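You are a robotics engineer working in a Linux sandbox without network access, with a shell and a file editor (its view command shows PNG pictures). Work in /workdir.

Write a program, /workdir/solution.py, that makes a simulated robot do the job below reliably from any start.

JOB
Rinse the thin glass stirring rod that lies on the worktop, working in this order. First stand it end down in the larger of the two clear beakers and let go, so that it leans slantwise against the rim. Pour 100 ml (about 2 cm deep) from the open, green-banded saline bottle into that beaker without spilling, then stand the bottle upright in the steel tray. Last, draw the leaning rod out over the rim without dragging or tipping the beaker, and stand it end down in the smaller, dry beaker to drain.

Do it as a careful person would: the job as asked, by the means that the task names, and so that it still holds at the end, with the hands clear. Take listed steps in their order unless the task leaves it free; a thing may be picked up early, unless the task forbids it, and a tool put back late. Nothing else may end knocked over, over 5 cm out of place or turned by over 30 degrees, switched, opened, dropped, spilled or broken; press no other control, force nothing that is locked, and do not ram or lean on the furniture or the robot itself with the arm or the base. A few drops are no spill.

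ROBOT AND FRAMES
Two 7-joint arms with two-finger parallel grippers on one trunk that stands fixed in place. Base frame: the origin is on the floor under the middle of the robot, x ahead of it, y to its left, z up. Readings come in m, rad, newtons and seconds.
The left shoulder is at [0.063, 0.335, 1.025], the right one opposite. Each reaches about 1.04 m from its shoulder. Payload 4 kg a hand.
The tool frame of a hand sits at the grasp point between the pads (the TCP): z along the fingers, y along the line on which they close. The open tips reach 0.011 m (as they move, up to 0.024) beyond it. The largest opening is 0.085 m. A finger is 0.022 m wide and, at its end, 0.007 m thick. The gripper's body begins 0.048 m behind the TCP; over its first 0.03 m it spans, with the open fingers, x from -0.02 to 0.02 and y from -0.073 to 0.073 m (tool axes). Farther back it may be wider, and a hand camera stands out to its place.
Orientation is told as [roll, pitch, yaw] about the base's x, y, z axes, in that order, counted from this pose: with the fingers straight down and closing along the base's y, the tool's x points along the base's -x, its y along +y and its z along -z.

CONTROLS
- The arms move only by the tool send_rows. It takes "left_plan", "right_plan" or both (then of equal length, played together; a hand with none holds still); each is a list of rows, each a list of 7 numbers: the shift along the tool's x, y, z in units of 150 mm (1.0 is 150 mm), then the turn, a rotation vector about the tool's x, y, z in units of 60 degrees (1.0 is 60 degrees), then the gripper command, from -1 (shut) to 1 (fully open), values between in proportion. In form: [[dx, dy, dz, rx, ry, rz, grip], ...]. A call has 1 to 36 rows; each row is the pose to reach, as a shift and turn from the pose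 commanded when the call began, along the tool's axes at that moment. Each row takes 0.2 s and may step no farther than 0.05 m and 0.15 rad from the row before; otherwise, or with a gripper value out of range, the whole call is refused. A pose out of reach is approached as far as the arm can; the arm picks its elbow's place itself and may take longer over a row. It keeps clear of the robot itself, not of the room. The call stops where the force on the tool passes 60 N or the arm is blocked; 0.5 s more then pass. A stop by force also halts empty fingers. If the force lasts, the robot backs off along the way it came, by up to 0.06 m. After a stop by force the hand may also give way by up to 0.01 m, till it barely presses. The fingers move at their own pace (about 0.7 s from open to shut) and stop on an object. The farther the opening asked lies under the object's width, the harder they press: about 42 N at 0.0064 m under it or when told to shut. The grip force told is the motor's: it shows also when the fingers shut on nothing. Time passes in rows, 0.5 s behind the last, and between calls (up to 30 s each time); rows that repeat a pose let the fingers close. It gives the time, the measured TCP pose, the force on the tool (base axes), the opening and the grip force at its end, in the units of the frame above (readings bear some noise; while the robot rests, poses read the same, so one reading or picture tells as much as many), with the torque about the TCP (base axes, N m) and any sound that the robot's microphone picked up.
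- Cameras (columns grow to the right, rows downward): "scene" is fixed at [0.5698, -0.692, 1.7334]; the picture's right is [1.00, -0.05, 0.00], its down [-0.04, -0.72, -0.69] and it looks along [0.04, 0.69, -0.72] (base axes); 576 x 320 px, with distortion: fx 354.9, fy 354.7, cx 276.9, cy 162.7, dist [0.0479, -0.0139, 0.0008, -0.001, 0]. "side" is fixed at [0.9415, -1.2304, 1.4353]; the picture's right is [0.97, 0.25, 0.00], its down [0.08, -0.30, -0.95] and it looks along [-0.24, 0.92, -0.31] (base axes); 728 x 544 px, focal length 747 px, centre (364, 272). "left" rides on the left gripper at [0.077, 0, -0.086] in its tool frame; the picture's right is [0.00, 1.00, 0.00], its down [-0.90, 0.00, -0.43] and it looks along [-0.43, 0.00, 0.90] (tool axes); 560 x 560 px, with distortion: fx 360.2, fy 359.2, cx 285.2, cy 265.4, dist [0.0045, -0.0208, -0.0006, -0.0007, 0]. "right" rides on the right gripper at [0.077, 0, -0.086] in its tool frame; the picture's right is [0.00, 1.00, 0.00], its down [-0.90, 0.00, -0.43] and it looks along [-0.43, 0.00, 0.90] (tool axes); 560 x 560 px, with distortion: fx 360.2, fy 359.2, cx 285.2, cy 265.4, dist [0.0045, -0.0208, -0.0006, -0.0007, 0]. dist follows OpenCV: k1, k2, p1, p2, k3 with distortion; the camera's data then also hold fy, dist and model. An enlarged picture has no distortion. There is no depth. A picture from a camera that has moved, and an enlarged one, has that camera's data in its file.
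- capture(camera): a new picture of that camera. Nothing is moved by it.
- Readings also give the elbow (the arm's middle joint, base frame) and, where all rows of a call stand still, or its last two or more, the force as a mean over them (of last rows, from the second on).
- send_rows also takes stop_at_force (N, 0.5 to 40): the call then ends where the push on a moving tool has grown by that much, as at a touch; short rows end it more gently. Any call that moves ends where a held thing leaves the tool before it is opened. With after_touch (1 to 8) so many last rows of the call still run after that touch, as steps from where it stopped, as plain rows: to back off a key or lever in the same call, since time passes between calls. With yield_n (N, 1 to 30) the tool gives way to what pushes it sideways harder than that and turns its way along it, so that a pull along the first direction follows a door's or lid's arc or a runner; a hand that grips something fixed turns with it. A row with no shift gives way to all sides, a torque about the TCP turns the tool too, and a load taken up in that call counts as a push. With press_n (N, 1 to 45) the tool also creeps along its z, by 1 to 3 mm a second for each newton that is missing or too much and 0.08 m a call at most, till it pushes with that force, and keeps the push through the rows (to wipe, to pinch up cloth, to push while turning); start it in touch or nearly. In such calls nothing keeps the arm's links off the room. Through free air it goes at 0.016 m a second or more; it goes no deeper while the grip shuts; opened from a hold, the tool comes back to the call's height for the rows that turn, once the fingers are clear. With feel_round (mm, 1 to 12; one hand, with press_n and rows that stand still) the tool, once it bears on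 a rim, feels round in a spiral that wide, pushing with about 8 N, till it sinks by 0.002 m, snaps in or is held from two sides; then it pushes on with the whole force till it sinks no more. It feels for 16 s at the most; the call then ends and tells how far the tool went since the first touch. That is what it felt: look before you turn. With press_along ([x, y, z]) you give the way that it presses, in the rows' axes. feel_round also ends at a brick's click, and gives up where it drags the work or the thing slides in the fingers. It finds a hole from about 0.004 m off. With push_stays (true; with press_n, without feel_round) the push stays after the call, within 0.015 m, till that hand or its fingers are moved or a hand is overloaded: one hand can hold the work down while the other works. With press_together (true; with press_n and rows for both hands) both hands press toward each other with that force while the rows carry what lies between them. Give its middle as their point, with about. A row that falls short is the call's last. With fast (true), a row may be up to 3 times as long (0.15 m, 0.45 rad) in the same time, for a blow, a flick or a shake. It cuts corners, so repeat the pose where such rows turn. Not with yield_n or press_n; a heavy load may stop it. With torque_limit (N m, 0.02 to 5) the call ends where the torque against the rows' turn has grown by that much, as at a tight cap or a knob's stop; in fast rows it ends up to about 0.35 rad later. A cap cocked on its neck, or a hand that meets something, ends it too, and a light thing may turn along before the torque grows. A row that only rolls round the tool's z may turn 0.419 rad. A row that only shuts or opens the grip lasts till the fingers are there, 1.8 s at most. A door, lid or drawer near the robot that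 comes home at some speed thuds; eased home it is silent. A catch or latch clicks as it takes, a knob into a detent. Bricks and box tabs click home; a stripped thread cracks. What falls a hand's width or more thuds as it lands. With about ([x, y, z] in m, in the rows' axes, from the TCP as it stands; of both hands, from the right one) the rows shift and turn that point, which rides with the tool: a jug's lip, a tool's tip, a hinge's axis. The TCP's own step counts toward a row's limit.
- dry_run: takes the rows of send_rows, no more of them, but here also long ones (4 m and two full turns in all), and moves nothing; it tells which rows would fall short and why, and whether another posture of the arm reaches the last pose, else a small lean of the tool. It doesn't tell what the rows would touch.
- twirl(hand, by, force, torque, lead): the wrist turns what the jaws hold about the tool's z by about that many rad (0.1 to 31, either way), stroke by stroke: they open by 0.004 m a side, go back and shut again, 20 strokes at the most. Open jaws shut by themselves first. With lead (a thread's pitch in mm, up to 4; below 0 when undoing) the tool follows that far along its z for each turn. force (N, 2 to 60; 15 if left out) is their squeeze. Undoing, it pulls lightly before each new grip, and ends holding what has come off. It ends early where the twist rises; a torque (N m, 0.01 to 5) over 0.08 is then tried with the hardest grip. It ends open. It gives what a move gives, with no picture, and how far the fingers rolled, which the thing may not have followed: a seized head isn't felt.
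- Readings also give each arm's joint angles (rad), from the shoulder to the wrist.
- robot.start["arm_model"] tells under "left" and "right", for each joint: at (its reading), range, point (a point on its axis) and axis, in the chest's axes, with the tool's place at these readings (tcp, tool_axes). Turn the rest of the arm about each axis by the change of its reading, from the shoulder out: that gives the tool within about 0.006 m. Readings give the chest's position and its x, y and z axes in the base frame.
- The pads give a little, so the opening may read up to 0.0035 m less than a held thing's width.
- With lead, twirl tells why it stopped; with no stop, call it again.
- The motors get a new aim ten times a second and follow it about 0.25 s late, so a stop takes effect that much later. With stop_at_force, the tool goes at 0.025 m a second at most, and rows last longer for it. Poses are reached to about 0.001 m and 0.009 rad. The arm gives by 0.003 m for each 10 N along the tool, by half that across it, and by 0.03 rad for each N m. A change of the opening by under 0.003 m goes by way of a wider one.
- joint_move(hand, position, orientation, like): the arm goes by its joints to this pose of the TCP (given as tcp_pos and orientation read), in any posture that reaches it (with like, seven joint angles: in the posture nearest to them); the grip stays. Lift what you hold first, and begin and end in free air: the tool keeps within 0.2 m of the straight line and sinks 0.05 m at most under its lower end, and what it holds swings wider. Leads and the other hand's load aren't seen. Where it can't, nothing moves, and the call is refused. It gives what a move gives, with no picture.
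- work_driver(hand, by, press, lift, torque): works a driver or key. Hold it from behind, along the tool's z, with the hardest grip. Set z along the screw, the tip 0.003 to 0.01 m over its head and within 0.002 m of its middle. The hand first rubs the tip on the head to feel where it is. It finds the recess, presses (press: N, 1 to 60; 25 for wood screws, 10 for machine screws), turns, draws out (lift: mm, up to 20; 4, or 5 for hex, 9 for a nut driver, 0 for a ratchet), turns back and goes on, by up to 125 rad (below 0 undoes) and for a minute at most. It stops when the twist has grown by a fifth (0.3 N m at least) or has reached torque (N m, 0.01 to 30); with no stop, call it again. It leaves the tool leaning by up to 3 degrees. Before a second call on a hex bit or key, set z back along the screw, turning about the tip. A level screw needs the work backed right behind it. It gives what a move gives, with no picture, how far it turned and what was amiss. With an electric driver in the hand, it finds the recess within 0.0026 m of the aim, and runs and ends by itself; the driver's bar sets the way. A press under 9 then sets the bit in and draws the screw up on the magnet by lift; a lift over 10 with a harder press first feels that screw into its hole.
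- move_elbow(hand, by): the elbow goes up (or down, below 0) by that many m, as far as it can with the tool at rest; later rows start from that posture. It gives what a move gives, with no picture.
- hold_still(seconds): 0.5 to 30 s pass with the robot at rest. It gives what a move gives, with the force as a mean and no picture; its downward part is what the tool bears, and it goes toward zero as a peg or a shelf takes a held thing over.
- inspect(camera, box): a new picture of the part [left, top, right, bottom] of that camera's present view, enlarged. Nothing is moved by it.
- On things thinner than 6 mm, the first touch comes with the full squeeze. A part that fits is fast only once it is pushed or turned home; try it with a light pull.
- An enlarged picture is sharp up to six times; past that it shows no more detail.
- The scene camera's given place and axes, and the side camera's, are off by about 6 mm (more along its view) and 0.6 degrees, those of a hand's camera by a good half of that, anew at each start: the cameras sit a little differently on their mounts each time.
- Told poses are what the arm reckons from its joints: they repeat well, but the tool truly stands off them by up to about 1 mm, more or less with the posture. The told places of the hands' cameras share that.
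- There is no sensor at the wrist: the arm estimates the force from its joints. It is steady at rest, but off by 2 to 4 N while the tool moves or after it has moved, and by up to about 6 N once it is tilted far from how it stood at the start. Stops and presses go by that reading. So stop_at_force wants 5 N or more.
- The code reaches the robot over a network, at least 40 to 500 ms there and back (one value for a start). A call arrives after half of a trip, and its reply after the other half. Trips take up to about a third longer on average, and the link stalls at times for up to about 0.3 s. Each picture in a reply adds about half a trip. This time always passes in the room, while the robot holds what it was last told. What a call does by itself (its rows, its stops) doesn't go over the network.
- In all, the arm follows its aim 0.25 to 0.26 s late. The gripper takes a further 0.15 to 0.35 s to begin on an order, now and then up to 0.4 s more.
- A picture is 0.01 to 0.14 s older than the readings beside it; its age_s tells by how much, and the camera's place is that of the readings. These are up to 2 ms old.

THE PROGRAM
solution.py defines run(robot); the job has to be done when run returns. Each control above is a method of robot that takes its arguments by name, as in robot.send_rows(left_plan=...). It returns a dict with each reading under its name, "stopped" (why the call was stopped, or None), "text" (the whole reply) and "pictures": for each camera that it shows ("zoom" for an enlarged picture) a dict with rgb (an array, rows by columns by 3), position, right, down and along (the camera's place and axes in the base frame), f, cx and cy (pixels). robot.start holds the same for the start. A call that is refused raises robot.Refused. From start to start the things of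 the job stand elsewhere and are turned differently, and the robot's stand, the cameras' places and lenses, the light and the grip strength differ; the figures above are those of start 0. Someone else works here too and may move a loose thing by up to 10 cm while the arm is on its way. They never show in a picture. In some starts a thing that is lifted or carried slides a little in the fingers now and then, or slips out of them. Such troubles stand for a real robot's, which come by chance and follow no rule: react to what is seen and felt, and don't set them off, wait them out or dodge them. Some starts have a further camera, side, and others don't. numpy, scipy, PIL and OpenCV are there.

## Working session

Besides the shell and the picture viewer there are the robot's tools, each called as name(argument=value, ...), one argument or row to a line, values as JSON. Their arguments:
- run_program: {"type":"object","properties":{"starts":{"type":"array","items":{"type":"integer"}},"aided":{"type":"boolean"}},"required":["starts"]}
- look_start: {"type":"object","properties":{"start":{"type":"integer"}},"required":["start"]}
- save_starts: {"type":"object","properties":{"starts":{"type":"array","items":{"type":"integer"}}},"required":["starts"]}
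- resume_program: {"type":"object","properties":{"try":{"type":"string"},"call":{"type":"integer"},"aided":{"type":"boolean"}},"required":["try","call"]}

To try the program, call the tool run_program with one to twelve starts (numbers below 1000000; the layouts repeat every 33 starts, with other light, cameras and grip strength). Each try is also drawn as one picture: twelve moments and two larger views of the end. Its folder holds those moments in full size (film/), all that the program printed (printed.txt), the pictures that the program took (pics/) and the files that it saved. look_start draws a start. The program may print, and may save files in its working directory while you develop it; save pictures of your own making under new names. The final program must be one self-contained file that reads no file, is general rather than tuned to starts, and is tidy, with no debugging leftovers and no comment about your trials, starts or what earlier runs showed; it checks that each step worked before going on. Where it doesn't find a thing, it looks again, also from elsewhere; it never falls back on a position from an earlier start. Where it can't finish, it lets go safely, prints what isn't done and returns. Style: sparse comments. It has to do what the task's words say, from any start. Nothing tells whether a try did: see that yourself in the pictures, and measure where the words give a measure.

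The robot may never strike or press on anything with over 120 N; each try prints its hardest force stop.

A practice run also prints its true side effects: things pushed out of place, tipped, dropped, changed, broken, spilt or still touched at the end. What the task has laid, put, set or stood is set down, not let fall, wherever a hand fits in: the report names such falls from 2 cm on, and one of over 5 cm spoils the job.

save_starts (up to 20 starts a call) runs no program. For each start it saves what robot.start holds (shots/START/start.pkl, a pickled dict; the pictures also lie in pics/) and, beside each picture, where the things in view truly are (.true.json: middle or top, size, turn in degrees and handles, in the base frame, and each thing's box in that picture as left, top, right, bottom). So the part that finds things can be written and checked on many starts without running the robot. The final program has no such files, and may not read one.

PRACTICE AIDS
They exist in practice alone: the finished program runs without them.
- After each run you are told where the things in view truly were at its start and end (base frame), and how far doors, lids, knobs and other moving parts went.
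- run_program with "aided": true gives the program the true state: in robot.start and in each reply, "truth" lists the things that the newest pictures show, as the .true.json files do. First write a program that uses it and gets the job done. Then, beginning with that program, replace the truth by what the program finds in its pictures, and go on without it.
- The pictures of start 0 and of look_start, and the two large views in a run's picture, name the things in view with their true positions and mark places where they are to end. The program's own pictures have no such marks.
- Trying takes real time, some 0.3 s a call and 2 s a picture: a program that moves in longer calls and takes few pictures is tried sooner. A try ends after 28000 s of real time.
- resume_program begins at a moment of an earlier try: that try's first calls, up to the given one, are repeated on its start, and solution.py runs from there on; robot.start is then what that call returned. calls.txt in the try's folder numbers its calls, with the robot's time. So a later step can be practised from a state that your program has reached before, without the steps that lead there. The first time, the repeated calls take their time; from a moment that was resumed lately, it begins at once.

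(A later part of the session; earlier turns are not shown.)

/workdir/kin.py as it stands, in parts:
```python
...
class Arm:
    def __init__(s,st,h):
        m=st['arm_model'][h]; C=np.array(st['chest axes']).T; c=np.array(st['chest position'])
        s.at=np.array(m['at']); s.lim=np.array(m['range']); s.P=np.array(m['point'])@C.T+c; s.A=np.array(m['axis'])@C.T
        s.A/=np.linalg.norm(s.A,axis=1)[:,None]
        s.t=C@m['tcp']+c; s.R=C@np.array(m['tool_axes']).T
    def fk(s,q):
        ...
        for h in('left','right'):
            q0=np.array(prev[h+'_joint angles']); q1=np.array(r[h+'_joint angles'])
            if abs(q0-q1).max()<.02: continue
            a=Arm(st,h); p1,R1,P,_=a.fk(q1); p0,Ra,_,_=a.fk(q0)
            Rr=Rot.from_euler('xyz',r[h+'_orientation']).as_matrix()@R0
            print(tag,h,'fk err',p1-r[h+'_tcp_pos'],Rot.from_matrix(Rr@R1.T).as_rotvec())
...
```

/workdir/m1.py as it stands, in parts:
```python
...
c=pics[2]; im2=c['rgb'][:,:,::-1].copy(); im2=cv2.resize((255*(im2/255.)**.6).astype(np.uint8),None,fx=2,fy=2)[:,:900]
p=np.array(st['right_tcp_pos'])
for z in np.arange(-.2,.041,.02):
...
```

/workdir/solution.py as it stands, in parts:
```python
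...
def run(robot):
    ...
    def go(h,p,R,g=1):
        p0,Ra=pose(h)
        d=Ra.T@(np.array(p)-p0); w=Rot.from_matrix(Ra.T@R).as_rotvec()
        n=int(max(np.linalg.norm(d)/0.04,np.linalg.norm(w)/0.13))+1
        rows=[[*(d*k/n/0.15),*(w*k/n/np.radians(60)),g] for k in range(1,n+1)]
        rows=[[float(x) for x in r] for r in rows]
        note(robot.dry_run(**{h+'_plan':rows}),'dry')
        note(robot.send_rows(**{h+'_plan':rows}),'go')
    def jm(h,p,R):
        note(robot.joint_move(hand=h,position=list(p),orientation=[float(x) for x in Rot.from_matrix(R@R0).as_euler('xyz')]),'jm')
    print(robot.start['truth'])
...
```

View /workdir/v/a.png

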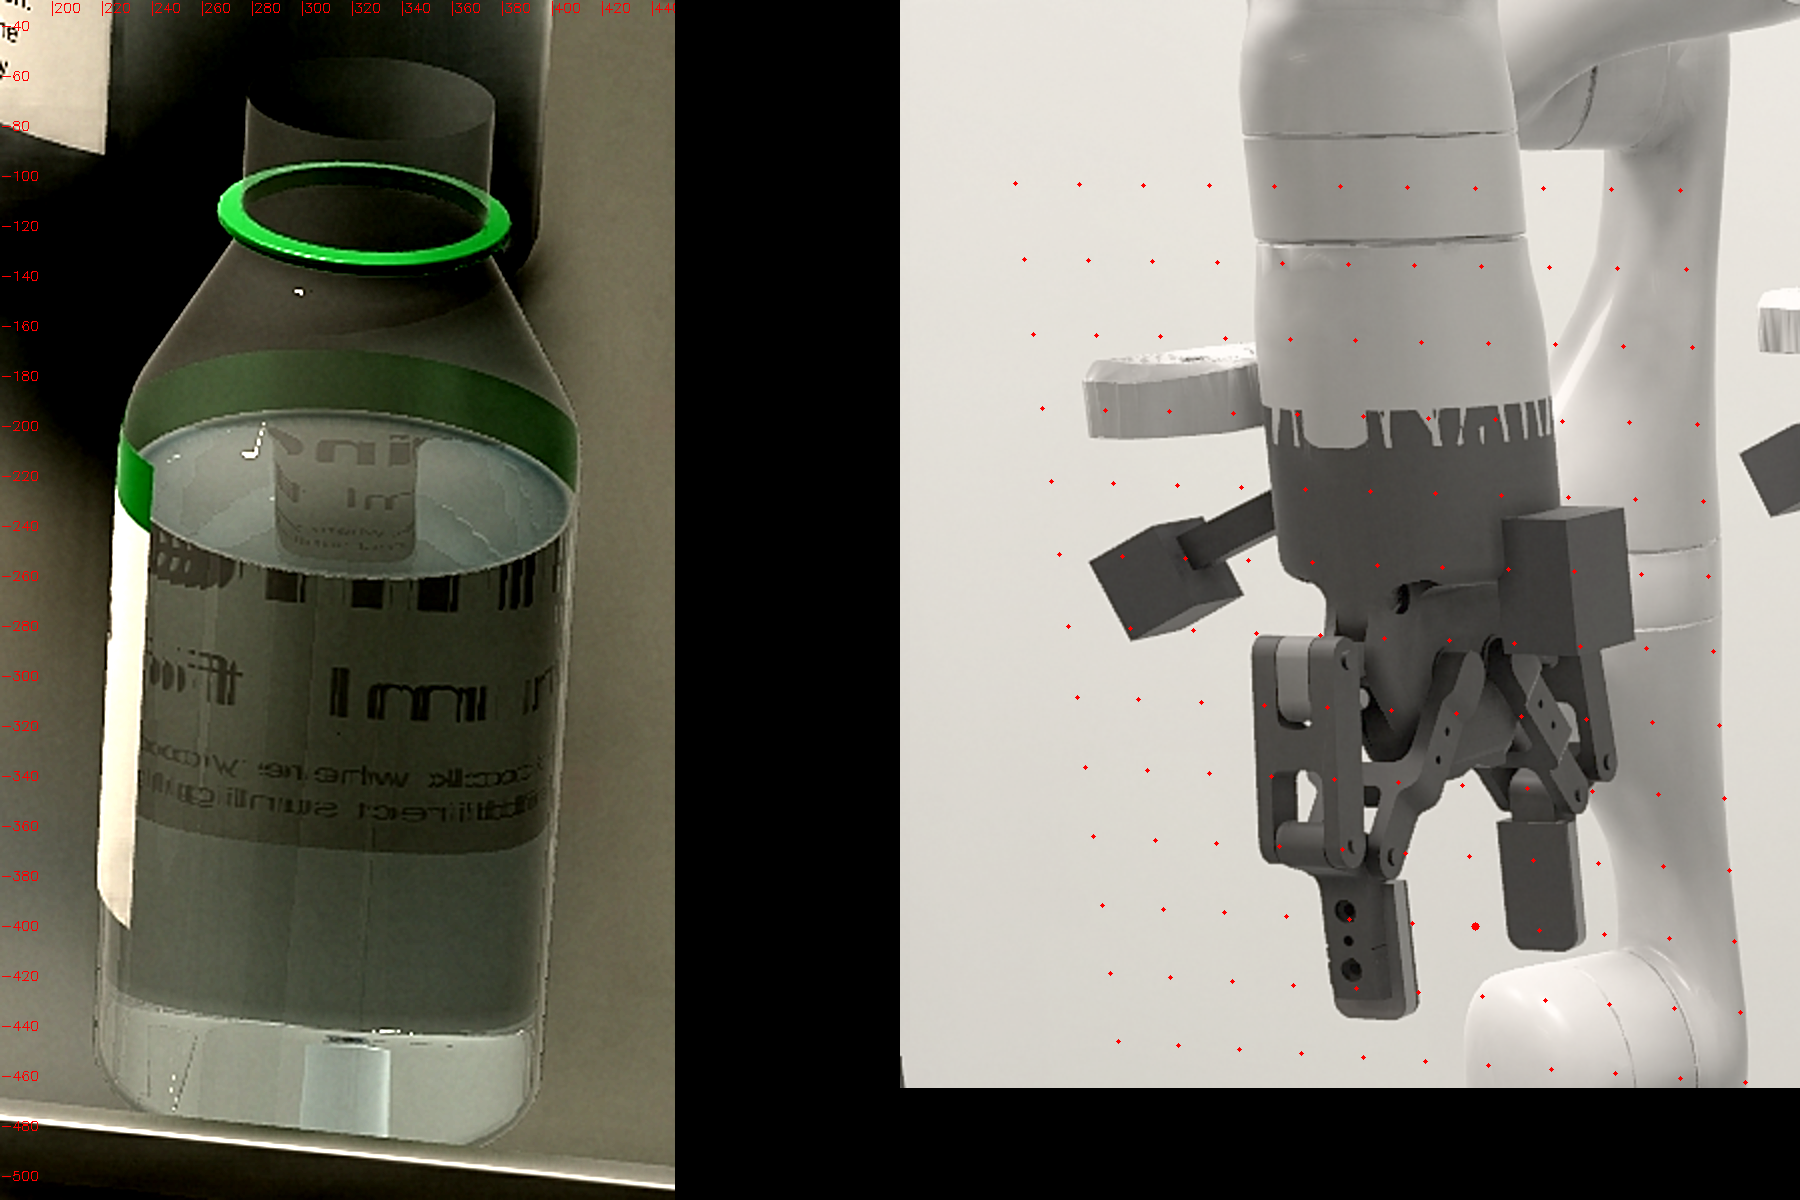

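```bash
mkdir -p /workdir/src; cd /workdir; cat > src/a_base.py <<'E'
"""Rinse a glass rod: lean it in the large beaker, pour saline, park the bottle, drain the rod."""
from collections import namedtuple
from itertools import product

import cv2
import numpy as np
from scipy import ndimage
from scipy.optimize import least_squares
from scipy.spatial.transform import Rotation

Beaker = namedtuple("Beaker", "radius height")
BEAKERS = {"large": Beaker(0.0405, 0.1140), "small": Beaker(0.0345, 0.0940)}
BEAKER_WALL, BEAKER_FLOOR = 0.0025, 0.004
ROD_LENGTH, ROD_RADIUS = 0.200, 0.003
BOTTLE_HEIGHT, BOTTLE_RADIUS, NECK_RADIUS = 0.143, 0.030, 0.016
BOTTLE_PROFILE = [0, 0.098, 0.127, BOTTLE_HEIGHT], [BOTTLE_RADIUS] * 2 + [NECK_RADIUS] * 2
COLLAR_HEIGHT, COLLAR_RADIUS = 0.127, 0.0174
TRAY_HALF, TRAY_HEIGHT, TRAY_FLOOR = np.array([0.108, 0.068]), 0.018, 0.003
DOSE_ML = 100.0

FULL_OPENING, TIP_REACH = 0.085, 0.024
ROD_GRIP_INSET, BOTTLE_GRIP_HEIGHT = 0.028, 0.072
TRAVEL_HEIGHT = 0.31
X, Y, UP = np.eye(3)


class Trouble(Exception):
    """A step did not work out."""


# ---------------------------------------------------------------- geometry

def norm(v):
    return np.linalg.norm(v, axis=-1)


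def unit(v):
    return v / norm(v)[..., None]


def heading(degrees):
    a = np.radians(degrees)
    return np.stack([np.cos(a), np.sin(a), np.zeros_like(a)], -1)


def turn(vector):
    vector = np.asarray(vector, float)
    return Rotation.from_rotvec(vector.reshape(-1, 3)).as_matrix().reshape(vector.shape + (3,))


def turn_vector(matrix):
    return Rotation.from_matrix(matrix.reshape(-1, 3, 3)).as_rotvec().reshape(matrix.shape[:-1])


def angle_between(a, b):
    return np.degrees(np.arccos(np.clip(unit(a) @ unit(b), -1, 1)))


def frame(axes, origin):
    pose = np.eye(4)
    pose[:3, :3], pose[:3, 3] = axes, origin
    return pose


def axes_from(z, x_hint):
    y = unit(np.cross(z, x_hint))
    return np.column_stack([np.cross(y, z), y, z])


def aim(azimuth, dip, roll=0):
    """Tool axes with the fingers toward the azimuth, dipped, and the camera on top."""
    dip, ahead = np.radians(dip), heading(azimuth)
    axes = axes_from(np.cos(dip) * ahead - np.sin(dip) * UP, np.sin(dip) * ahead + np.cos(dip) * UP)
    return axes @ turn(np.radians(roll) * UP)


def shifted(pose, by):
    return frame(pose[:3, :3], pose[:3, 3] + by)


def backed(pose, distance):
    return shifted(pose, -distance * pose[:3, 2])


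def raised_to(pose, z):
    return shifted(pose, max(z - pose[2, 3], 0) * UP)


def apply(pose, points):
    return points @ np.swapaxes(pose[..., :3, :3], -1, -2) + pose[..., None, :3, 3]


def difference(a, b):
    """Shift and turn from pose a to pose b, along the axes of a."""
    relative = np.linalg.inv(a) @ b
    return relative[..., :3, 3], turn_vector(relative[..., :3, :3])


def densify(paths, step, angle):
    """Subdivide key poses [..., keys, 4, 4] into short straight steps."""
    paths = np.asarray(paths)
    out = [paths[..., 0, :, :]]
    for k in range(paths.shape[-3] - 1):
        a = paths[..., k, :, :]
        shift, spin = difference(a, paths[..., k + 1, :, :])
        count = int(max(norm(shift).max() / step, norm(spin).max() / angle)) + 1
        for t in np.arange(1, count + 1) / count:
            part = np.zeros_like(a)
            part[..., :3, :3], part[..., :3, 3], part[..., 3, 3] = turn(spin * t), shift * t, 1
            out.append(a @ part)
    return np.stack(out, -3)


# ---------------------------------------------------------------- shapes

def hand_balls(opening):
    """The gripper and wrist as balls (x, y, z, radius) in the tool frame."""
    half, tip = opening / 2, TIP_REACH - 0.013 * (opening / FULL_OPENING) ** 2
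    balls = [(0, 0, -0.075, 0.027), (-0.033, 0, -0.09, 0.026), (-0.033, 0, -0.11, 0.026),
             (0.083, 0, -0.097, 0.025), (0, 0, -0.31, 0.06)]
    balls += [(0, 0, -z, 0.047) for z in (0.125, 0.16, 0.2, 0.24, 0.275)]
    for s in (-1, 1):
        balls += [(x, s * (half + r - 0.001), tip - z, r)
                  for x in (-0.006, 0.006) for z, r in ((0.005, 0.005), (0.018, 0.007))]
        balls += [(0, s * (half + 0.011), tip - 0.05, 0.021),
                  (0, s * (0.028 + 0.55 * half), -0.06, 0.024),
                  (0, s * 0.045, -0.085, 0.025), (0.06, s * 0.025, -0.14, 0.028)]
    return np.array(balls)


def rod_balls(rod):
    """A rod's pose has its origin at the foot and z toward the top."""
    along = np.linspace(0, ROD_LENGTH, 11)
    return np.c_[apply(rod, np.outer(along, UP)), np.full(len(along), ROD_RADIUS)]


def bottle_balls(bottle):
    """A bottle's pose has its origin under the base and z toward the mouth."""
    balls = np.array([(0, 0, z, 0.032) for z in (0.03, 0.05, 0.07, 0.09)] + [(0, 0, 0.13, 0.021)]
                     + [(*(0.022 * heading(a))[:2], 0.008, 0.012) for a in range(0, 360, 45)])
    return np.c_[apply(bottle, balls[:, :3]), balls[:, 3]]


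def box_distance(*excess):
    excess = np.stack(np.broadcast_arrays(*excess), -1)
    return norm(np.maximum(excess, 0)) + np.minimum(excess.max(-1), 0)


def cylinder(foot, radius, height):
    """Obstacles are functions that give the signed distance of points."""
    return lambda p: box_distance(norm(p[..., :2] - foot[:2]) - radius,
                                  np.abs(p[..., 2] - foot[2] - height / 2) - height / 2)


def slab(pose, half, height):
    def distance(p):
        local = (p - pose[:3, 3]) @ pose[:3, :3]
        return box_distance(np.abs(local[..., 0]) - half[0], np.abs(local[..., 1]) - half[1],
                            local[..., 2] - height)
    return distance


def capsule(a, b, radius):
    def distance(p):
        t = np.clip((p - a) @ (b - a) / ((b - a) @ (b - a)), 0, 1)
        return norm(p - a - t[..., None] * (b - a)) - radius
    return distance


def clearance(poses, balls, obstacles):
    """Smallest gap along each path [..., steps, 4, 4] of balls that ride on the tool."""
    centres = apply(poses.astype(np.float32), balls[:, :3].astype(np.float32))
    return np.min([(o(centres) - balls[:, 3]).min((-1, -2)) for o in obstacles], 0)


def gap_cost(gap, least=0.004, ample=0.035):
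    return np.where(gap < least, np.inf, 4 * np.clip((ample - gap) / (ample - least), 0, 1) ** 2)


E
cat > src/b_arm.py <<'E'
# ---------------------------------------------------------------- arms

class Arm:
    """Kinematics and motion of one arm; `readings` is shared by both arms."""

    def __init__(self, robot, name, readings):
        self.robot, self.name, self.readings = robot, name, readings
        self.side = 1 if name == "left" else -1
        self.opening = FULL_OPENING
        model = readings["arm_model"][name]
        chest = frame(np.transpose(readings["chest axes"]), readings["chest position"])
        self.zero, self.limits = np.array(model["at"]), np.transpose(model["range"])
        self.points = apply(chest, np.array(model["point"]))
        self.axes = unit(np.array(model["axis"]) @ chest[:3, :3].T)
        self.tool = chest @ frame(np.transpose(model["tool_axes"]), model["tcp"])
        self.shoulder = self.points[1]
        self.span = norm(self.points[3] - self.points[1]) + norm(self.points[5] - self.points[3])
        self.hand_length = norm(self.tool[:3, 3] - self.points[5])

    @property
    def pose(self):
        axes = Rotation.from_euler("xyz", self.readings[self.name + "_orientation"]).as_matrix()
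        return frame(axes * [-1, 1, -1], self.readings[self.name + "_tcp_pos"])

    @property
    def joints(self):
        return np.array(self.readings[self.name + "_joint angles"])

    @property
    def width(self):
        return self.readings[self.name + "_grip_width"]

    def forward(self, q):
        """Tool poses, joint places and joint axes for a batch of postures."""
        moved = np.tile(np.eye(4), (len(q), 1, 1))
        turns = turn((q - self.zero)[..., None] * self.axes)
        points, axes = np.empty((2, len(q), 7, 3))
        for i in range(7):
            points[:, i] = moved[:, :3, :3] @ self.points[i] + moved[:, :3, 3]
            axes[:, i] = moved[:, :3, :3] @ self.axes[i]
            moved[:, :3, :3] = moved[:, :3, :3] @ turns[:, i]
            moved[:, :3, 3] = points[:, i] - moved[:, :3, :3] @ self.points[i]
        return moved @ self.tool, points, axes

    def solve(self, q, goals, rounds, free=np.ones(7)):
        for _ in range(rounds):
            tool, points, axes = self.forward(q)
            error = np.c_[goals[:, :3, 3] - tool[:, :3, 3],
                          turn_vector(goals[:, :3, :3] @ tool[:, :3, :3].transpose(0, 2, 1))]
            columns = np.concatenate([np.cross(axes, tool[:, None, :3, 3] - points), axes], -1)
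            columns = columns * free[:, None]
            normal = columns.transpose(0, 2, 1) @ columns + 1e-4 * np.eye(6)
            step = (columns @ np.linalg.solve(normal, error[..., None]))[..., 0]
            q = q + step / np.maximum(1, np.abs(step).max(1, keepdims=True) / 0.5)
        return q

    def postures(self, goals):
        """Elbow-up postures [goals, 6, 7]: three swivels, each with the wrist either way round."""
        count = len(goals)
        goals = np.repeat(goals, 3, 0)
        wrist = self.wrist(goals)
        q = np.tile([[0, 0.6, swivel, 1.4, 0, 0, 0] for swivel in (0, -0.5, 0.5)], (count, 1))
        for _ in range(15):
            _, points, axes = self.forward(q)
            columns = np.cross(axes, points[:, 5:6] - points)[:, [0, 1, 3]]
            normal = columns.transpose(0, 2, 1) @ columns + 1e-3 * np.eye(3)
            step = columns @ np.linalg.solve(normal, (wrist - points[:, 5])[..., None])
            q[:, [0, 1, 3]] += np.clip(step[..., 0], -0.3, 0.3)
        tool, _, axes = self.forward(q)
        local = np.stack([np.cross(axes[:, 5], axes[:, 4]), axes[:, 5], axes[:, 4]], 1)
        rest = local @ goals[:, :3, :3] @ (local @ tool[:, :3, :3]).transpose(0, 2, 1)
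        q[:, 4] = np.arctan2(rest[:, 1, 2], rest[:, 0, 2])
        q[:, 5] = np.arccos(np.clip(rest[:, 2, 2], -1, 1))
        q[:, 6] = np.arctan2(rest[:, 2, 1], -rest[:, 2, 0])
        flipped = q * [1, 1, 1, 1, 1, -1, 1] - np.sign(q) * [0, 0, 0, 0, np.pi, 0, np.pi]
        return np.stack([q, flipped], 1).reshape(count, 6, 7)

    def wrist(self, poses):
        return poses[..., :3, 3] - self.hand_length * poses[..., :3, 2]

    def reach_cost(self, paths):
        reach = norm(self.wrist(paths) - self.shoulder)
        return gap_cost(np.minimum(self.span - reach, reach - 0.25).min(-1), 0.008, 0.05)

    def rehearse(self, q, paths, obstacles):
        """Follow the paths from the postures; gives a cost for each, and the end postures."""
        poses = densify(paths, 0.03, 0.1)
        margin, gap = np.full((2, len(q)), np.inf)
        miss, jump = np.zeros((2, len(q)))
        for k in range(poses.shape[1]):
            before, q = q, self.solve(q, poses[:, k], 2)
            tool, points, _ = self.forward(q)
            forearm = np.linspace(points[:, 3], points[:, 5], 6)
            gap = np.min([gap] + [o(forearm).min(0) - 0.055 for o in obstacles], 0)
            margin = np.minimum(margin, np.minimum(q - self.limits[0], self.limits[1] - q).min(1))
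            miss = np.maximum(miss, np.abs(tool - poses[:, k]).max((1, 2)))
            jump = np.maximum(jump, np.abs(q - before).max(1))
        cost = gap_cost(margin, 0.03, 0.6) + gap_cost(gap, 0.01, 0.06) + 3 * np.maximum(jump - 0.25, 0)
        return np.where(miss < 0.005, cost, np.inf), q

    def as_obstacles(self):
        tool, points, _ = (a[0] for a in self.forward(self.joints[None]))
        return [capsule(points[1], points[3], 0.07), capsule(points[3], points[5], 0.07),
                capsule(points[5], backed(tool, 0.05)[:3, 3], 0.1)]

    def call(self, control, **arguments):
        try:
            reply = getattr(self.robot, control)(**arguments)
        except self.robot.Refused as refusal:
            raise Trouble(f"{control} was refused: {refusal}") from refusal
        self.readings.update(reply)
        return reply

    def send(self, shifts, spins, **options):
        grip = np.full(len(shifts), 2 * self.opening / FULL_OPENING - 1)
        rows = np.c_[shifts / 0.15, spins / np.radians(60), grip].tolist()
        return self.call("send_rows", **{self.name + "_plan": rows}, **options)["stopped"]

    def move(self, *keys, step=0.03, angle=0.1):
        poses = densify([self.pose, *keys], step, angle)[1:]
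        for part in np.array_split(poses, -(-len(poses) // 36)):
            stopped = self.send(*difference(self.pose, part))
            if stopped:
                raise Trouble(f"the {self.name} arm stopped: {stopped}")
            shift, spin = difference(self.pose, part[-1])
            if norm(shift) > 0.01 or norm(spin) > 0.04:
                raise Trouble(f"the {self.name} arm fell short of its aim")

    def lower_to_touch(self, depth, force=6.0):
        poses = densify([self.pose, shifted(self.pose, -depth * UP)], max(0.0015, depth / 35), 1)
        return bool(self.send(*difference(self.pose, poses[1:]), stop_at_force=force))

    def grip(self, opening):
        self.opening = opening
        self.send(*np.zeros((2, 3, 3)))

    def wait(self, seconds):
        self.call("hold_still", seconds=seconds)

    def swing(self, pose, posture=None):
        """Go by the joints; only for poses high above the worktop."""
        if posture is None:
            options = self.postures(pose[None])[0, :2]
            outside = ((options < self.limits[0] + 0.1) | (options > self.limits[1] - 0.1)).any(1)
            posture = options[np.argmin(norm(options - self.joints) + 100 * outside)]
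        if np.abs(posture - self.joints).max() > 0.02:
            orientation = Rotation.from_matrix(pose[:3, :3] * [-1, 1, -1]).as_euler("xyz")
            stopped = self.call("joint_move", hand=self.name, position=pose[:3, 3].tolist(),
                                orientation=orientation.tolist(), like=posture.tolist())["stopped"]
            if stopped:
                raise Trouble(f"the {self.name} arm stopped: {stopped}")


E
cat > src/d_plan.py <<'E'
# ---------------------------------------------------------------- planning

Option = namedtuple("Option", "cost path info")
Plan = namedtuple("Plan", "cost path info first last")


def leaning_rod(foot, beaker, azimuth, slack=0.0):
    """Pose of a rod that leans toward the azimuth, `slack` clear of floor, wall and rim."""
    inner = beaker.radius - BEAKER_WALL - ROD_RADIUS - slack
    low = foot - inner * heading(azimuth) + (BEAKER_FLOOR + ROD_RADIUS + slack) * UP
    along = unit(foot + inner * heading(azimuth) + beaker.height * UP - low)
    return frame(axes_from(along, UP), low - ROD_RADIUS * along)


def rod_ends(rod):
    return apply(rod, np.outer([0, ROD_LENGTH], UP))


def rod_between(foot, top):
    along = unit(top - foot)
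    return frame(axes_from(along, np.eye(3)[np.argmin(np.abs(along))]), foot)


def pouring_bottle(foot, toward, facing, tilt):
    """Bottle pose with the lip just inside the large beaker's rim and the body clear of it."""
    beaker, inset = BEAKERS["large"], 0.024
    sin, cos = np.sin(np.radians(tilt)), np.cos(np.radians(tilt))
    below, out = BOTTLE_HEIGHT - np.array(BOTTLE_PROFILE[0]), np.array(BOTTLE_PROFILE[1]) - NECK_RADIUS
    sag = np.interp(-inset - 0.006, out * cos - below * sin, out * sin + below * cos)
    lip = foot + (inset - beaker.radius) * heading(toward) + (beaker.height + max(sag, 0) + 0.011) * UP
    tip = turn(np.radians(tilt) * heading(toward + 90))
    base = lip - tip @ (NECK_RADIUS * heading(toward) + BOTTLE_HEIGHT * UP)
    return frame(tip @ turn(np.radians(facing) * UP), base)


class Planner:
    """Ranks ways to do each step with one arm, among the things as last seen."""

    def __init__(self, arm, things, table, others=()):
        self.arm, self.things, self.table, self.others = arm, things, table, list(others)

    def obstacles(self, *without):
        things = {k: v for k, v in self.things.items() if k not in without}
        found = [cylinder(things[k], b.radius + 0.003, b.height + 0.001)
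                 for k, b in BEAKERS.items() if k in things]
        if "bottle" in things:
            found += [cylinder(things["bottle"], BOTTLE_RADIUS, 0.11),
                      cylinder(things["bottle"], 0.021, BOTTLE_HEIGHT)]
        if "tray" in things:
            found.append(slab(things["tray"], TRAY_HALF, TRAY_HEIGHT))
        if "rod" in things:
            found.append(capsule(*rod_ends(things["rod"]), ROD_RADIUS + 0.003))
        if "table" not in without:
            found.append(lambda p: p[..., 2] - self.table + 0.01)
        return found + things.get("clutter", []) + self.others

    def sweep_cost(self, paths, balls, *without, **margins):
        return gap_cost(clearance(densify(paths, 0.03, 0.25), balls, self.obstacles(*without)), **margins)

    def ranked(self, options, *checks):
        """Add reach and the checks to each option's cost; gives those that pass, best first."""
        paths = np.array([o.path for o in options])
        cost = np.array([o.cost for o in options]) + self.arm.reach_cost(paths)
        for check in checks:
            alive = np.flatnonzero(np.isfinite(cost))
            for first in range(0, len(alive), 200):
                part = alive[first:first + 200]
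                cost[part] += check(paths[part])
        return [Option(cost[i], paths[i], options[i].info) for i in np.argsort(cost) if np.isfinite(cost[i])]

    def high(self, pose):
        return raised_to(pose, self.table + TRAVEL_HEIGHT)

    def rod_picks(self):
        """Paths are: entry, look, grasp, lifted, high. Info is the rod in the tool frame."""
        ends = rod_ends(self.things["rod"])
        options = []
        for (foot, top), flip, inset, lean in product((ends, ends[::-1]), (1, -1),
                                                      (ROD_GRIP_INSET, 0.016), (0, 20, 35)):
            along = unit(top - foot)
            square = -axes_from(along, UP)[:, 0]
            sin, cos = np.sin(np.radians(lean)), np.cos(np.radians(lean))
            axes = axes_from(cos * square - sin * along, flip * along)
            depth = TIP_REACH + (0.011 * sin - ROD_RADIUS + 0.0005) / cos
            grasp = backed(frame(axes, top - inset * along), depth)
            look = shifted(grasp, 0.05 * UP)
            held = np.linalg.inv(grasp) @ rod_between(foot, top)
            options.append(Option(lean / 10 + (inset < ROD_GRIP_INSET) + 0.5 * (flip < 0),
                                  [self.high(look), look, grasp, look, self.high(look)], held))
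        return self.ranked(
            options,
            lambda p: self.sweep_cost(p[:, :3], hand_balls(0.024), "rod", "table", "tray"),
            lambda p: self.sweep_cost(p[:, 1:3], hand_balls(0.024), "rod", "table", least=0, ample=0.012))

    def rod_draws(self, name):
        rod = self.things["rod"]
        along, top = rod[:3, 2], rod_ends(rod)[1]
        out = self.things[name] + (BEAKERS[name].height + 0.03) * UP - rod[:3, 3]
        options = []
        for slant, spin, flip in product((20, 35, 55, 90), range(0, 360, 20), (1, -1)):
            side = turn(np.radians(spin) * along) @ axes_from(along, UP)[:, 0]
            fingers = np.sin(np.radians(slant)) * side - np.cos(np.radians(slant)) * along
            grasp = backed(frame(axes_from(fingers, flip * along), top - ROD_GRIP_INSET * along), 0.008)
            look, drawn = backed(grasp, 0.065), shifted(grasp, out)
            held = np.linalg.inv(grasp) @ frame(axes_from(along, side), rod[:3, 3])
            options.append(Option(2 * grasp[2, 1] ** 2 + max(0, -grasp[2, 0]),
                                  [self.high(look), look, grasp, drawn, self.high(drawn)], held))
        return self.ranked(options, lambda p: self.sweep_cost(p, hand_balls(0.035), "rod", name),
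                           lambda p: self.sweep_cost(p[:, 1:3], hand_balls(0.035), "rod", ample=0.018))

    def rod_stands(self, name, held, lean_costs):
        """Paths are: hover, release, backed off, high."""
        foot, beaker, to_tool = self.things[name], BEAKERS[name], np.linalg.inv(held)
        options = []
        for azimuth, cost in lean_costs.items():
            rod = leaning_rod(foot, beaker, azimuth, slack=0.003)
            for spin in np.radians(range(0, 360, 15)):
                release = rod @ frame(turn(spin * UP), 0) @ to_tool
                hover = shifted(release, foot + (beaker.height + 0.03) * UP - rod[:3, 3])
                away = backed(release, 0.065)
                if release[2, 2] < 0.1:
                    options.append(Option(cost + max(0, -release[2, 0]),
                                          [hover, release, away, self.high(away)], azimuth))
        return self.ranked(
            options,
            lambda p: self.sweep_cost(p[:, 1:3], hand_balls(0.03), "rod", ample=0.018),
            lambda p: self.sweep_cost(p, hand_balls(0.03), "rod", name),
            lambda p: self.sweep_cost(p[:, :2], rod_balls(held), "rod", "table", "tray", name))

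    def bottle_picks(self):
        """Paths are: entry, look, grasp, lifted. Info is the bottle in the tool frame."""
        foot = self.things["bottle"]
        options = []
        for azimuth, dip in product(range(-100, 101, 10), (8, 18, 28, 38)):
            grasp = frame(aim(azimuth, dip), foot + BOTTLE_GRIP_HEIGHT * UP)
            look = backed(grasp, 0.075)
            held = np.linalg.inv(grasp) @ frame(turn(np.radians(azimuth) * UP), foot)
            options.append(Option(abs(dip - 20) / 30,
                                  [self.high(look), look, grasp, shifted(grasp, 0.03 * UP)], held))
        return self.ranked(options, lambda p: self.sweep_cost(p, hand_balls(FULL_OPENING), "bottle"))

    def pours(self, held):
        """Paths are: upright beside the beaker, then tilted ever more. Info is (toward, facing)."""
        foot, to_tool = self.things["large"], np.linalg.inv(held)
        options = []
        for facing, offset in product(range(-90, 91, 15), (-120, -105, -90, -75, -60, -45, 45, 60, 75, 90, 105, 120)):
            toward = facing + offset
            ready = frame(turn(np.radians(facing) * UP), foot - 0.11 * heading(toward) + 0.125 * UP)
            tilted = [pouring_bottle(foot, toward, facing, tilt) for tilt in (45, 60, 90)]
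            tilted[0] = shifted(tilted[0], 0.02 * UP)
            options.append(Option((abs(abs(offset) - 90) / 35) ** 2, np.array([ready] + tilted) @ to_tool,
                                  (toward, facing)))
        hand, bottle = hand_balls(2 * BOTTLE_RADIUS), bottle_balls(held)
        return self.ranked(options, lambda p: self.sweep_cost(p, bottle, "bottle", "large"),
                           lambda p: self.sweep_cost(p, hand, "bottle"))

    def bottle_stands(self, held):
        """Paths are: hover, standing, backed off, high."""
        tray, to_tool = self.things["tray"], np.linalg.inv(held)
        options = []
        for facing, along in product(range(-90, 91, 10), (0, -0.02, 0.02, -0.04, 0.04)):
            spot = tray[:3, 3] + along * tray[:3, 0] + TRAY_FLOOR * UP
            standing = frame(turn(np.radians(facing) * UP), spot) @ to_tool
            away = backed(standing, 0.075)
            options.append(Option(abs(along) * 15,
                                  [shifted(standing, 0.04 * UP), standing, away, self.high(away)], None))
        return self.ranked(
            options,
            lambda p: self.sweep_cost(p, hand_balls(FULL_OPENING), "bottle", "tray", "table"),
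            lambda p: self.sweep_cost(p[:, 1:3], hand_balls(FULL_OPENING), "bottle", least=0, ample=0.01),
            lambda p: self.sweep_cost(p[:, :2], bottle_balls(held), "bottle", "tray", "table"))

    def carry(self, pose, posture, name, held, options):
        """Best plan that takes the held thing from here into one of the options.

        Its path is the present pose, three way points, then the option's path.
        """
        rod = name == "rod"
        load, hand = (rod_balls(held), hand_balls(0.006)) if rod else (bottle_balls(held), hand_balls(0.06))
        routes = []
        for option, height, back in product(options[:40], (0.045, 0.145, 0.2, 0.26), (0, 0.07, 0.14)):
            leave, arrive = (raised_to(p, p[2, 3] + self.table + height - (p @ held)[2, 3])
                             for p in (pose, option.path[0]))
            retreat = back * unit((self.arm.shoulder - pose[:3, 3]) * [1, 1, 0])
            way = [pose, shifted(pose, retreat), shifted(leave, retreat), arrive]
            routes.append(Option(option.cost + 3 * height + 3 * back, [*way, *option.path], option.info))
        if not routes:
            return None
        tight = min(clearance(pose[None], balls, self.obstacles(name, "table")) for balls in (load, hand))
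        least = min(0.008, tight - 0.001)
        routes = self.ranked(routes, lambda p: self.sweep_cost(p[:, :5], load, name, "table", least=least),
                             lambda p: self.sweep_cost(p[:, :5], hand, name, "table", least=least))[:200]
        if not routes:
            return None
        cost, last = self.arm.rehearse(np.tile(posture, (len(routes), 1)),
                                       np.array([r.path for r in routes]), self.obstacles(name))
        cost += [r.cost for r in routes]
        best = np.argmin(cost)
        return Plan(cost[best], *routes[best][1:], posture, last[best]) if np.isfinite(cost[best]) else None

    def reaches(self, name, options):
        """Plans for the options from a posture of free choice, best first."""
        options = options[:40]
        if not options:
            return []
        paths = np.array([o.path for o in options])
        first = self.arm.postures(paths[:, 0])
        cost, last = self.arm.rehearse(first.reshape(-1, 7), np.repeat(paths, 6, 0), self.obstacles(name))
        cost, last = cost.reshape(-1, 6) + 0.6 * np.abs(first[..., 2]), last.reshape(first.shape)
        plans = []
        for (i, option), wrist in product(enumerate(options), (0, 1)):
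            k = wrist + 2 * np.argmin(cost[i, wrist::2])
            if np.isfinite(cost[i, k]):
                plans.append(Plan(option.cost + cost[i, k], *option[1:], first[i, k], last[i, k]))
        return sorted(plans, key=lambda plan: plan.cost)

    def with_sequel(self, plans, sequel_cost):
        """The pick that is cheapest together with what has to follow it."""
        best = None
        for tried, plan in enumerate(plans[:24]):
            if best and (tried >= 8 or plan.cost + 2.5 > best.cost):
                break
            cost = plan.cost + sequel_cost(plan)
            if cost < (best.cost if best else np.inf):
                best = plan._replace(cost=cost)
        return best

    def fetch_rod(self, source, target, lean_costs):
        def sequel_cost(plan):
            stand = self.carry(plan.path[-1], plan.last, "rod", plan.info,
                               self.rod_stands(target, plan.info, lean_costs))
            return stand.cost if stand else np.inf
        picks = self.rod_draws(source) if source else self.rod_picks()
        return self.with_sequel(self.reaches("rod", picks), sequel_cost)

    def fetch_bottle(self, to_pour):
        def sequel_cost(plan):
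            steps = [self.bottle_stands] + [self.pours] * to_pour
            sequels = [self.carry(plan.path[-1], plan.last, "bottle", plan.info, s(plan.info)) for s in steps]
            return sum(s.cost if s else np.inf for s in sequels)
        return self.with_sequel(self.reaches("bottle", self.bottle_picks()), sequel_cost)

    def lean_costs(self):
        """How much a rod leaning each way in the large beaker would hinder the later steps."""
        costs = {}
        for azimuth in range(0, 360, 30):
            rod = leaning_rod(self.things["large"], BEAKERS["large"], azimuth)
            later = Planner(self.arm, {**self.things, "rod": rod}, self.table)
            picks = later.bottle_picks()
            steps = [picks, later.rod_draws("large")]
            steps += [step(picks[0].info) if picks else [] for step in (later.pours, later.bottle_stands)]
            costs[azimuth] = sum(options[0].cost if options else 15 for options in steps)
        return {azimuth: cost - min(costs.values()) for azimuth, cost in costs.items()}


E
cat > tplan.py <<'E'
import sys,pickle,json,glob,time
exec(''.join(open(f'src/{n}.py').read() for n in ('a_base','b_arm','d_plan')))
np.set_printoptions(precision=2,suppress=True,linewidth=200)
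def truth_things(L):
    T={t['name']:t for t in L}; o={}
    for k,n in (('large','waste beaker'),('small','lab beaker')):
        o[k]=np.r_[T[n]['centre'][:2],.87]+.002*heading(T[n]['yaw'])
    o['bottle']=np.r_[T['saline bottle']['centre'][:2],.87]
    t=T['spare steel tray']; o['tray']=frame(turn(np.radians(t['yaw'])*UP),np.r_[t['top'][:2],.87])
    c=np.array(T['glass stirring rod']['centre']); o['rod']=rod_between(c-.1*Y,c+.1*Y)
    b=np.r_[c[:2],.87]-[.7,-.18,0]
    o['clutter']=[cylinder(b+[.85,.26,0],.05,.17),cylinder(b+[.85,.26,0],.02,.23),capsule(b+[.85,.26,.205],b+[.77,.26,.205],.02),cylinder(b+[1.04,-.06,0],.06,.12),cylinder(b+[1.07,.14,0],.035,.25),cylinder(b+[1.05,-.22,0],.04,.08),lambda p:b[0]+1.13-p[...,0]]
    return o
def azel(P): return round(float(np.degrees(np.arctan2(P[1,2],P[0,2])))),round(float(np.degrees(np.arcsin(-np.clip(P[2,2],-1,1)))))
if __name__=='__main__':
  for s in map(int,sys.argv[1:]):
    st=pickle.load(open(f'shots/{s}/start.pkl','rb'))
    th=truth_things(sum((json.load(open(f))['things'] for f in glob.glob(f'shots/{s}/pics/*.true.json')),[]))
    arm=Arm(None,'right',st); P=Planner(arm,th,.87); t=time.time()
    lc=P.lean_costs(); t1=time.time()-t
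    a=P.fetch_rod(None,'large',lc)
    b=P.carry(a.path[-1],a.last,'rod',a.info,P.rod_stands('large',a.info,lc))
    print(s,'lean',np.array(list(lc.values())),'%.1fs'%t1); print('  rod %.1f'%a.cost,a.path[2][:2,3],azel(a.path[2]),'lean',b.info,'%.1f'%b.cost,azel(b.path[5]),a.first,b.last,'%.1fs'%(time.time()-t)); t=time.time()
    th['rod']=leaning_rod(th['large'],BEAKERS['large'],b.info)
    a=P.fetch_bottle(True)
    if a:
        b=P.carry(a.path[-1],a.last,'bottle',a.info,P.pours(a.info)); c=P.carry(a.path[-1],a.last,'bottle',a.info,P.bottle_stands(a.info))
        print('  bot %.1f'%a.cost,azel(a.path[2]),'pour',b.info,'%.1f %.1f'%(b.cost,c.cost),azel(c.path[5]),a.first,b.last,'%.1fs'%(time.time()-t)); t=time.time()
        th['bottle']=(c.path[5]@a.info)[:3,3]
    else: print('  NO BOTTLE')
    lc=dict.fromkeys(range(0,360,20),0)
    a=P.fetch_rod('large','small',lc)
    if a:
        b=P.carry(a.path[-1],a.last,'rod',a.info,P.rod_stands('small',a.info,lc))
        print('  draw %.1f'%a.cost,azel(a.path[2]),'yz %.2f'%a.path[2][2,1],a.info[:3,2],'lean',b.info,'%.1f'%b.cost,azel(b.path[5]),a.first,b.last,'%.1fs'%(time.time()-t),flush=True)
    else: print('  NO DRAW')
E
export OMP_NUM_THREADS=1 OPENBLAS_NUM_THREADS=1; timeout 550 python3 tplan.py 0 1 2 3 4 5 > t1.txt 2>&1 & timeout 550 python3 tplan.py 6 9 20 22 26 > t2.txt 2>&1; wait; cat t1.txt t2.txt
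```

```text
Traceback (most recent call last):
  File "/workdir/tplan.py", line 22, in <module>
    b=P.carry(a.path[-1],a.last,'rod',a.info,P.rod_stands('large',a.info,lc))
              ^^^^^^
AttributeError: 'NoneType' object has no attribute 'path'
Traceback (most recent call last):
  File "/workdir/tplan.py", line 22, in <module>
    b=P.carry(a.path[-1],a.last,'rod',a.info,P.rod_stands('large',a.info,lc))
              ^^^^^^
AttributeError: 'NoneType' object has no attribute 'path'
```

```bash
cd /workdir; cat > dbg.py <<'E'
from tplan import *
s=0
st=pickle.load(open(f'shots/{s}/start.pkl','rb'))
th=truth_things(sum((json.load(open(f))['things'] for f in glob.glob(f'shots/{s}/pics/*.true.json')),[]))
arm=Arm(None,'right',st); P=Planner(arm,th,.87)
o=P.rod_picks(); print(len(o),[round(x.cost,1) for x in o],arm.span,arm.hand_length)
g=frame(aim(10,40,20),[.6,-.1,1.1])
q=arm.postures(g[None])[0]; print(q); print(np.abs(arm.forward(q)[0]-g).max((1,2)))
E
python3 dbg.py
```

```text
0 [] 0.7352328733947355 0.30950051696249437
[[ 0.55  0.19  0.    1.84  0.82  0.39 -1.38]
 [ 0.55  0.19  0.    1.84 -2.32 -0.39  1.76]
 [ 0.14  0.22 -0.5   1.83  1.03  0.49 -1.55]
 [ 0.14  0.22 -0.5   1.83 -2.11 -0.49  1.6 ]
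 [ 0.97  0.19  0.5   1.86  0.55  0.32 -1.14]
 [ 0.97  0.19  0.5   1.86 -2.59 -0.32  2.  ]]
[0. 0. 0. 0. 0. 0.]
```

```bash
cd /workdir; python3 - <<'E'
s=open('src/d_plan.py').read()
s=s.replace('''        return raised_to(pose, self.table + TRAVEL_HEIGHT)
''','''        """The pose at travel height, drawn toward the shoulder where reach demands it."""
        pose = raised_to(pose, self.table + TRAVEL_HEIGHT)
        wrist = self.arm.wrist(pose) - self.arm.shoulder
        room = np.sqrt(max((self.arm.span - 0.06) ** 2 - wrist[2] ** 2, 0.01))
        return shifted(pose, min(room / norm(wrist[:2]) - 1, 0) * wrist * [1, 1, 0])
''')
s=s.replace("[self.high(look), look, grasp, look, self.high(look)]","[self.high(look), look, grasp, look]").replace("grasp, lifted, high. Info","grasp, lifted. Info")
s=s.replace("[self.high(look), look, grasp, drawn, self.high(drawn)]","[self.high(look), look, grasp, drawn]")
s=s.replace('''            leave, arrive = (raised_to(p, p[2, 3] + self.table + height - (p @ held)[2, 3])
                             for p in (pose, option.path[0]))
''','''            turned = pose @ frame(turn(0.5 * rod * difference(pose, option.path[0])[1]), 0)
            leave, arrive = (raised_to(p, p[2, 3] + self.table + height - (p @ held)[2, 3])
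                             for p in (turned, option.path[0]))
''')
open('src/d_plan.py','w').write(s)
E
export OMP_NUM_THREADS=1 OPENBLAS_NUM_THREADS=1; timeout 550 python3 tplan.py 0 1 2 3 4 5 > t1.txt 2>&1 & timeout 550 python3 tplan.py 6 9 20 22 26 > t2.txt 2>&1; wait; cat t1.txt t2.txt
```

```text
0 lean [0.07 0.   0.07 0.1  0.25 0.   0.85 0.85 0.39 0.07 0.78 0.07] 1.8s
  rod 3.3 [ 0.7  -0.25] (180, 90) lean 0 1.1 (50, 22) [ 0.12  0.47  0.    0.81  0.    1.86 -1.69] [-0.43  0.82 -1.14  1.26  0.08  0.38  0.3 ] 3.5s
  bot 6.2 (60, 18) pour (90, 30) 4.4 1.2 (40, 18) [-0.08  0.85  0.    0.8   1.88 -1.12 -1.63] [0.97 0.84 0.63 1.35 0.83 0.56 0.11] 10.1s
  NO DRAW
1 lean [0.   0.   0.28 2.09 2.59 0.   0.39 0.85 0.39 0.   0.25 0.07] 1.7s
  rod 3.1 [ 0.65 -0.2 ] (180, 90) lean 0 1.0 (77, 8) [ 0.21  0.47  0.    0.81  0.    1.86 -1.78] [-0.52  1.19 -1.52  1.2  -0.04  0.69  0.72] 3.4s
  bot 8.4 (-10, 8) pour (-75, 0) 5.0 2.4 (20, 8) [ 1.1   0.92  0.    0.84 -1.66 -1.25  1.42] [ 0.66  0.73 -0.29  1.78 -0.69 -0.85 -1.03] 10.7s
  draw 1.2 (0, 33) yz -0.00 [ 1. -0.  0.] lean 320 1.2 (24, 15) [ 0.84  0.49  0.    1.22  0.94  0.89 -1.26] [ 0.79  0.69  0.41  1.2   1.04 -0.02 -1.79] 1.0s
2 lean [0.08 1.51 0.16 0.21 0.21 0.22 1.19 0.81 1.18 0.   0.21 0.21] 1.6s
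  rod 3.4 [ 0.7 -0.2] (180, 90) lean 0 1.2 (64, 15) [ 0.19  0.47  0.    0.81 -0.    1.86 -1.76] [-0.29  1.02 -1.3   1.12  0.1   0.45  0.43] 3.2s
  bot 5.0 (20, 28) pour (-45, 15) 3.2 1.5 (50, 28) [ 1.01  0.59  0.    1.14  0.99  0.71 -1.22] [-0.03  1.16 -1.19  1.15  0.27  0.44 -0.96] 12.5s
  draw 4.0 (24, 31) yz -0.19 [ 1. -0. -0.] lean 320 3.9 (50, 0) [ 0.64  0.57  0.    1.13  0.44  0.46 -0.74] [-0.1   1.25 -1.38  0.97  0.44  0.04  0.2 ] 0.8s
3 lean [ 5.37 14.75  0.14  0.    0.2   1.45  1.04  0.6   3.21  0.    0.    0.73] 1.5s
  rod 3.2 [ 0.65 -0.11] (-180, 90) lean 90 1.0 (40, 22) [ 0.36  0.47  0.    0.82 -0.    1.86  1.22] [-0.07  0.62 -0.55  1.28 -0.66  0.26  1.47] 3.0s
  bot 5.1 (0, 18) pour (90, 30) 3.9 1.2 (40, 18) [ 1.07  0.63  0.    1.22 -1.77 -1.01  1.43] [0.91 1.04 0.95 1.09 0.1  0.5  0.7 ] 11.5s
  draw 5.0 (45, 25) yz 0.35 [ 1. -0.  0.] lean 140 4.8 (50, 0) [ 0.21  0.63  0.    1.12  2.08 -0.6  -1.51] [ 0.15  0.97 -0.6   1.02  1.13 -0.35 -0.04] 0.8s
4 lean [0.27 1.78 0.09 0.18 0.28 0.38 1.15 0.78 1.39 0.   0.18 0.18] 1.6s
  rod 3.2 [ 0.65 -0.11] (-180, 90) lean 270 1.0 (-26, 15) [0.36 0.47 0.   0.81 0.   1.86 1.22] [ 1.27  0.94  1.17  1.08  0.36  0.81 -1.8 ] 3.1s
  bot 4.9 (0, 18) pour (-60, 0) 3.4 1.4 (-50, 18) [ 0.97  0.59  0.    1.29 -1.73 -0.92  1.41] [-0.13  1.01 -1.    1.31 -2.27 -0.19  1.36] 9.3s
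  draw 1.3 (58, 8) yz -0.35 [ 0.82  0.   -0.57] lean 280 1.0 (30, 29) [-0.11  0.69  0.    1.3  -1.63  1.11  1.61] [ 0.75  0.71  0.65  1.   -0.92  0.57 -0.05] 1.3s
5 lean [0.   0.   0.   0.   0.07 0.   0.   0.85 0.02 0.   0.07 0.  ] 2.6s
  rod 4.5 [ 0.65 -0.11] (-180, 90) lean 90 1.9 (56, 27) [ 0.36  0.47  0.    0.82  0.    1.86 -1.93] [-0.36  0.27 -0.84  1.76 -1.01  0.41 -1.44] 4.2s
  bot 5.6 (50, 18) pour (150, 90) 3.9 1.7 (-40, 18) [ 0.84  0.48  0.    1.49  0.33 -0.09 -0.32] [-0.44  1.09 -1.46  1.81  2.13  0.64  0.52] 14.4s
  draw 1.0 (90, 33) yz 0.00 [ 1. -0.  0.] lean 300 1.0 (4, 15) [ 0.15  0.6   0.    1.04 -0.99  1.4   1.55] [ 1.03  0.75  0.73  1.2  -2.29 -0.28  1.25] 1.2s
6 lean [0.01 0.   0.   0.07 0.25 0.45 0.53 0.85 0.85 0.   0.25 0.07] 2.1s
  rod 4.6 [ 0.65 -0.06] (-180, 90) lean 60 1.9 (60, 32) [ 0.43  0.47  0.    0.82  0.    1.86 -2.  ] [ 0.11  0.55 -0.37  1.19 -0.66  0.69 -2.08] 3.7s
  bot 4.9 (-10, 18) pour (-15, 45) 3.4 1.4 (-40, 18) [ 1.32  0.65  0.    1.19 -1.86 -1.42  1.33] [-0.21  1.21 -1.32  1.15  0.17  0.86 -0.55] 14.4s
  draw 1.8 (60, 33) yz 0.00 [ 1. -0.  0.] lean 300 1.8 (4, 15) [ 0.33  0.55  0.    1.12 -0.86  0.82  1.11] [ 0.87  0.8   0.27  0.97 -1.98 -0.57  1.17] 0.5s
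9 lean [0.45 0.   0.   0.   0.07 0.   0.   0.85 0.39 0.   1.62 2.31] 1.8s
  rod 3.2 [ 0.7 -0.3] (180, 90) lean 30 1.0 (64, 27) [ 0.04  0.47  0.    0.81  0.    1.86 -1.61] [-0.51  0.66 -1.19  1.47 -0.22  0.52  0.67] 3.4s
  bot 7.1 (80, 28) pour (135, 75) 4.2 1.5 (20, 28) [ 0.08  0.77  0.    0.81  2.07 -1.34 -1.69] [ 0.29  0.57 -0.43  1.88  2.25  0.64 -0.5 ] 9.3s
  draw 1.0 (30, 33) yz -0.00 [ 1.  0. -0.] lean 320 1.0 (24, 15) [ 0.61  0.24  0.    1.61  0.23  0.32 -0.27] [ 0.39  0.69 -0.03  1.16  0.22 -0.02 -0.7 ] 0.8s
20 lean [ 2.72 14.91  0.52  0.16  0.36  0.    1.33  0.76  3.29  0.03  0.22  0.16] 1.7s
  rod 3.2 [ 0.65 -0.2 ] (180, 90) lean 270 1.1 (-26, 15) [ 0.21  0.47  0.    0.81 -0.    1.86 -1.78] [ 0.97  0.86  0.36  0.85  1.05  1.14 -2.06] 3.2s
  bot 5.3 (20, 18) pour (-60, 0) 3.6 1.6 (40, 18) [ 1.19  0.71  0.    1.08 -1.8  -0.81  1.56] [-0.01  1.01 -0.91  1.19 -2.44 -0.2   1.48] 8.9s
  draw 1.7 (43, 15) yz -0.47 [ 0.82  0.   -0.57] lean 220 1.2 (16, 7) [ 0.09  0.52  0.    1.48 -1.72  0.64  1.43] [ 0.85  0.76  0.21  1.2  -1.16 -0.43  0.64] 1.1s
22 lean [0.   0.   0.   0.   0.07 0.   0.   0.85 0.39 0.   0.07 0.  ] 1.7s
  rod 3.1 [ 0.65 -0.25] (180, 90) lean 0 1.0 (90, 0) [ 0.13  0.47  0.    0.81  0.    1.86 -1.7 ] [-0.49  1.3  -1.52  1.   -0.2   1.06  0.91] 3.3s
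  bot 10.8 (10, 18) pour (-60, 0) 6.7 4.0 (20, 18) [ 1.09  0.75  0.    1.   -1.83 -0.9   1.59] [-0.05  0.68 -0.91  1.89 -0.42 -0.31 -0.82] 10.7s
  draw 0.8 (0, 33) yz -0.00 [ 1. -0.  0.] lean 120 0.8 (70, 22) [ 0.86  0.38  0.    1.4   0.98  0.86 -1.34] [ 0.2   0.75 -0.05  0.93  1.99 -0.99 -1.27] 1.2s
26 lean [0.   0.06 0.26 0.16 0.07 0.07 0.   0.   0.   0.   0.07 0.07] 0.8s
  rod 3.1 [ 0.65 -0.2 ] (180, 90) lean 0 1.0 (90, 0) [ 0.21  0.47  0.    0.81  0.    1.86 -1.78] [-0.4   1.35 -1.66  1.18 -0.01  0.78  0.79] 2.5s
  NO BOTTLE
  draw 1.0 (0, 33) yz -0.00 [ 1. -0.  0.] lean 320 1.0 (37, 8) [ 1.03  0.52  0.    1.18  0.97  1.05 -1.37] [ 0.42  0.7  -0.04  1.29  0.64 -0.33 -1.1 ] 1.0s
```

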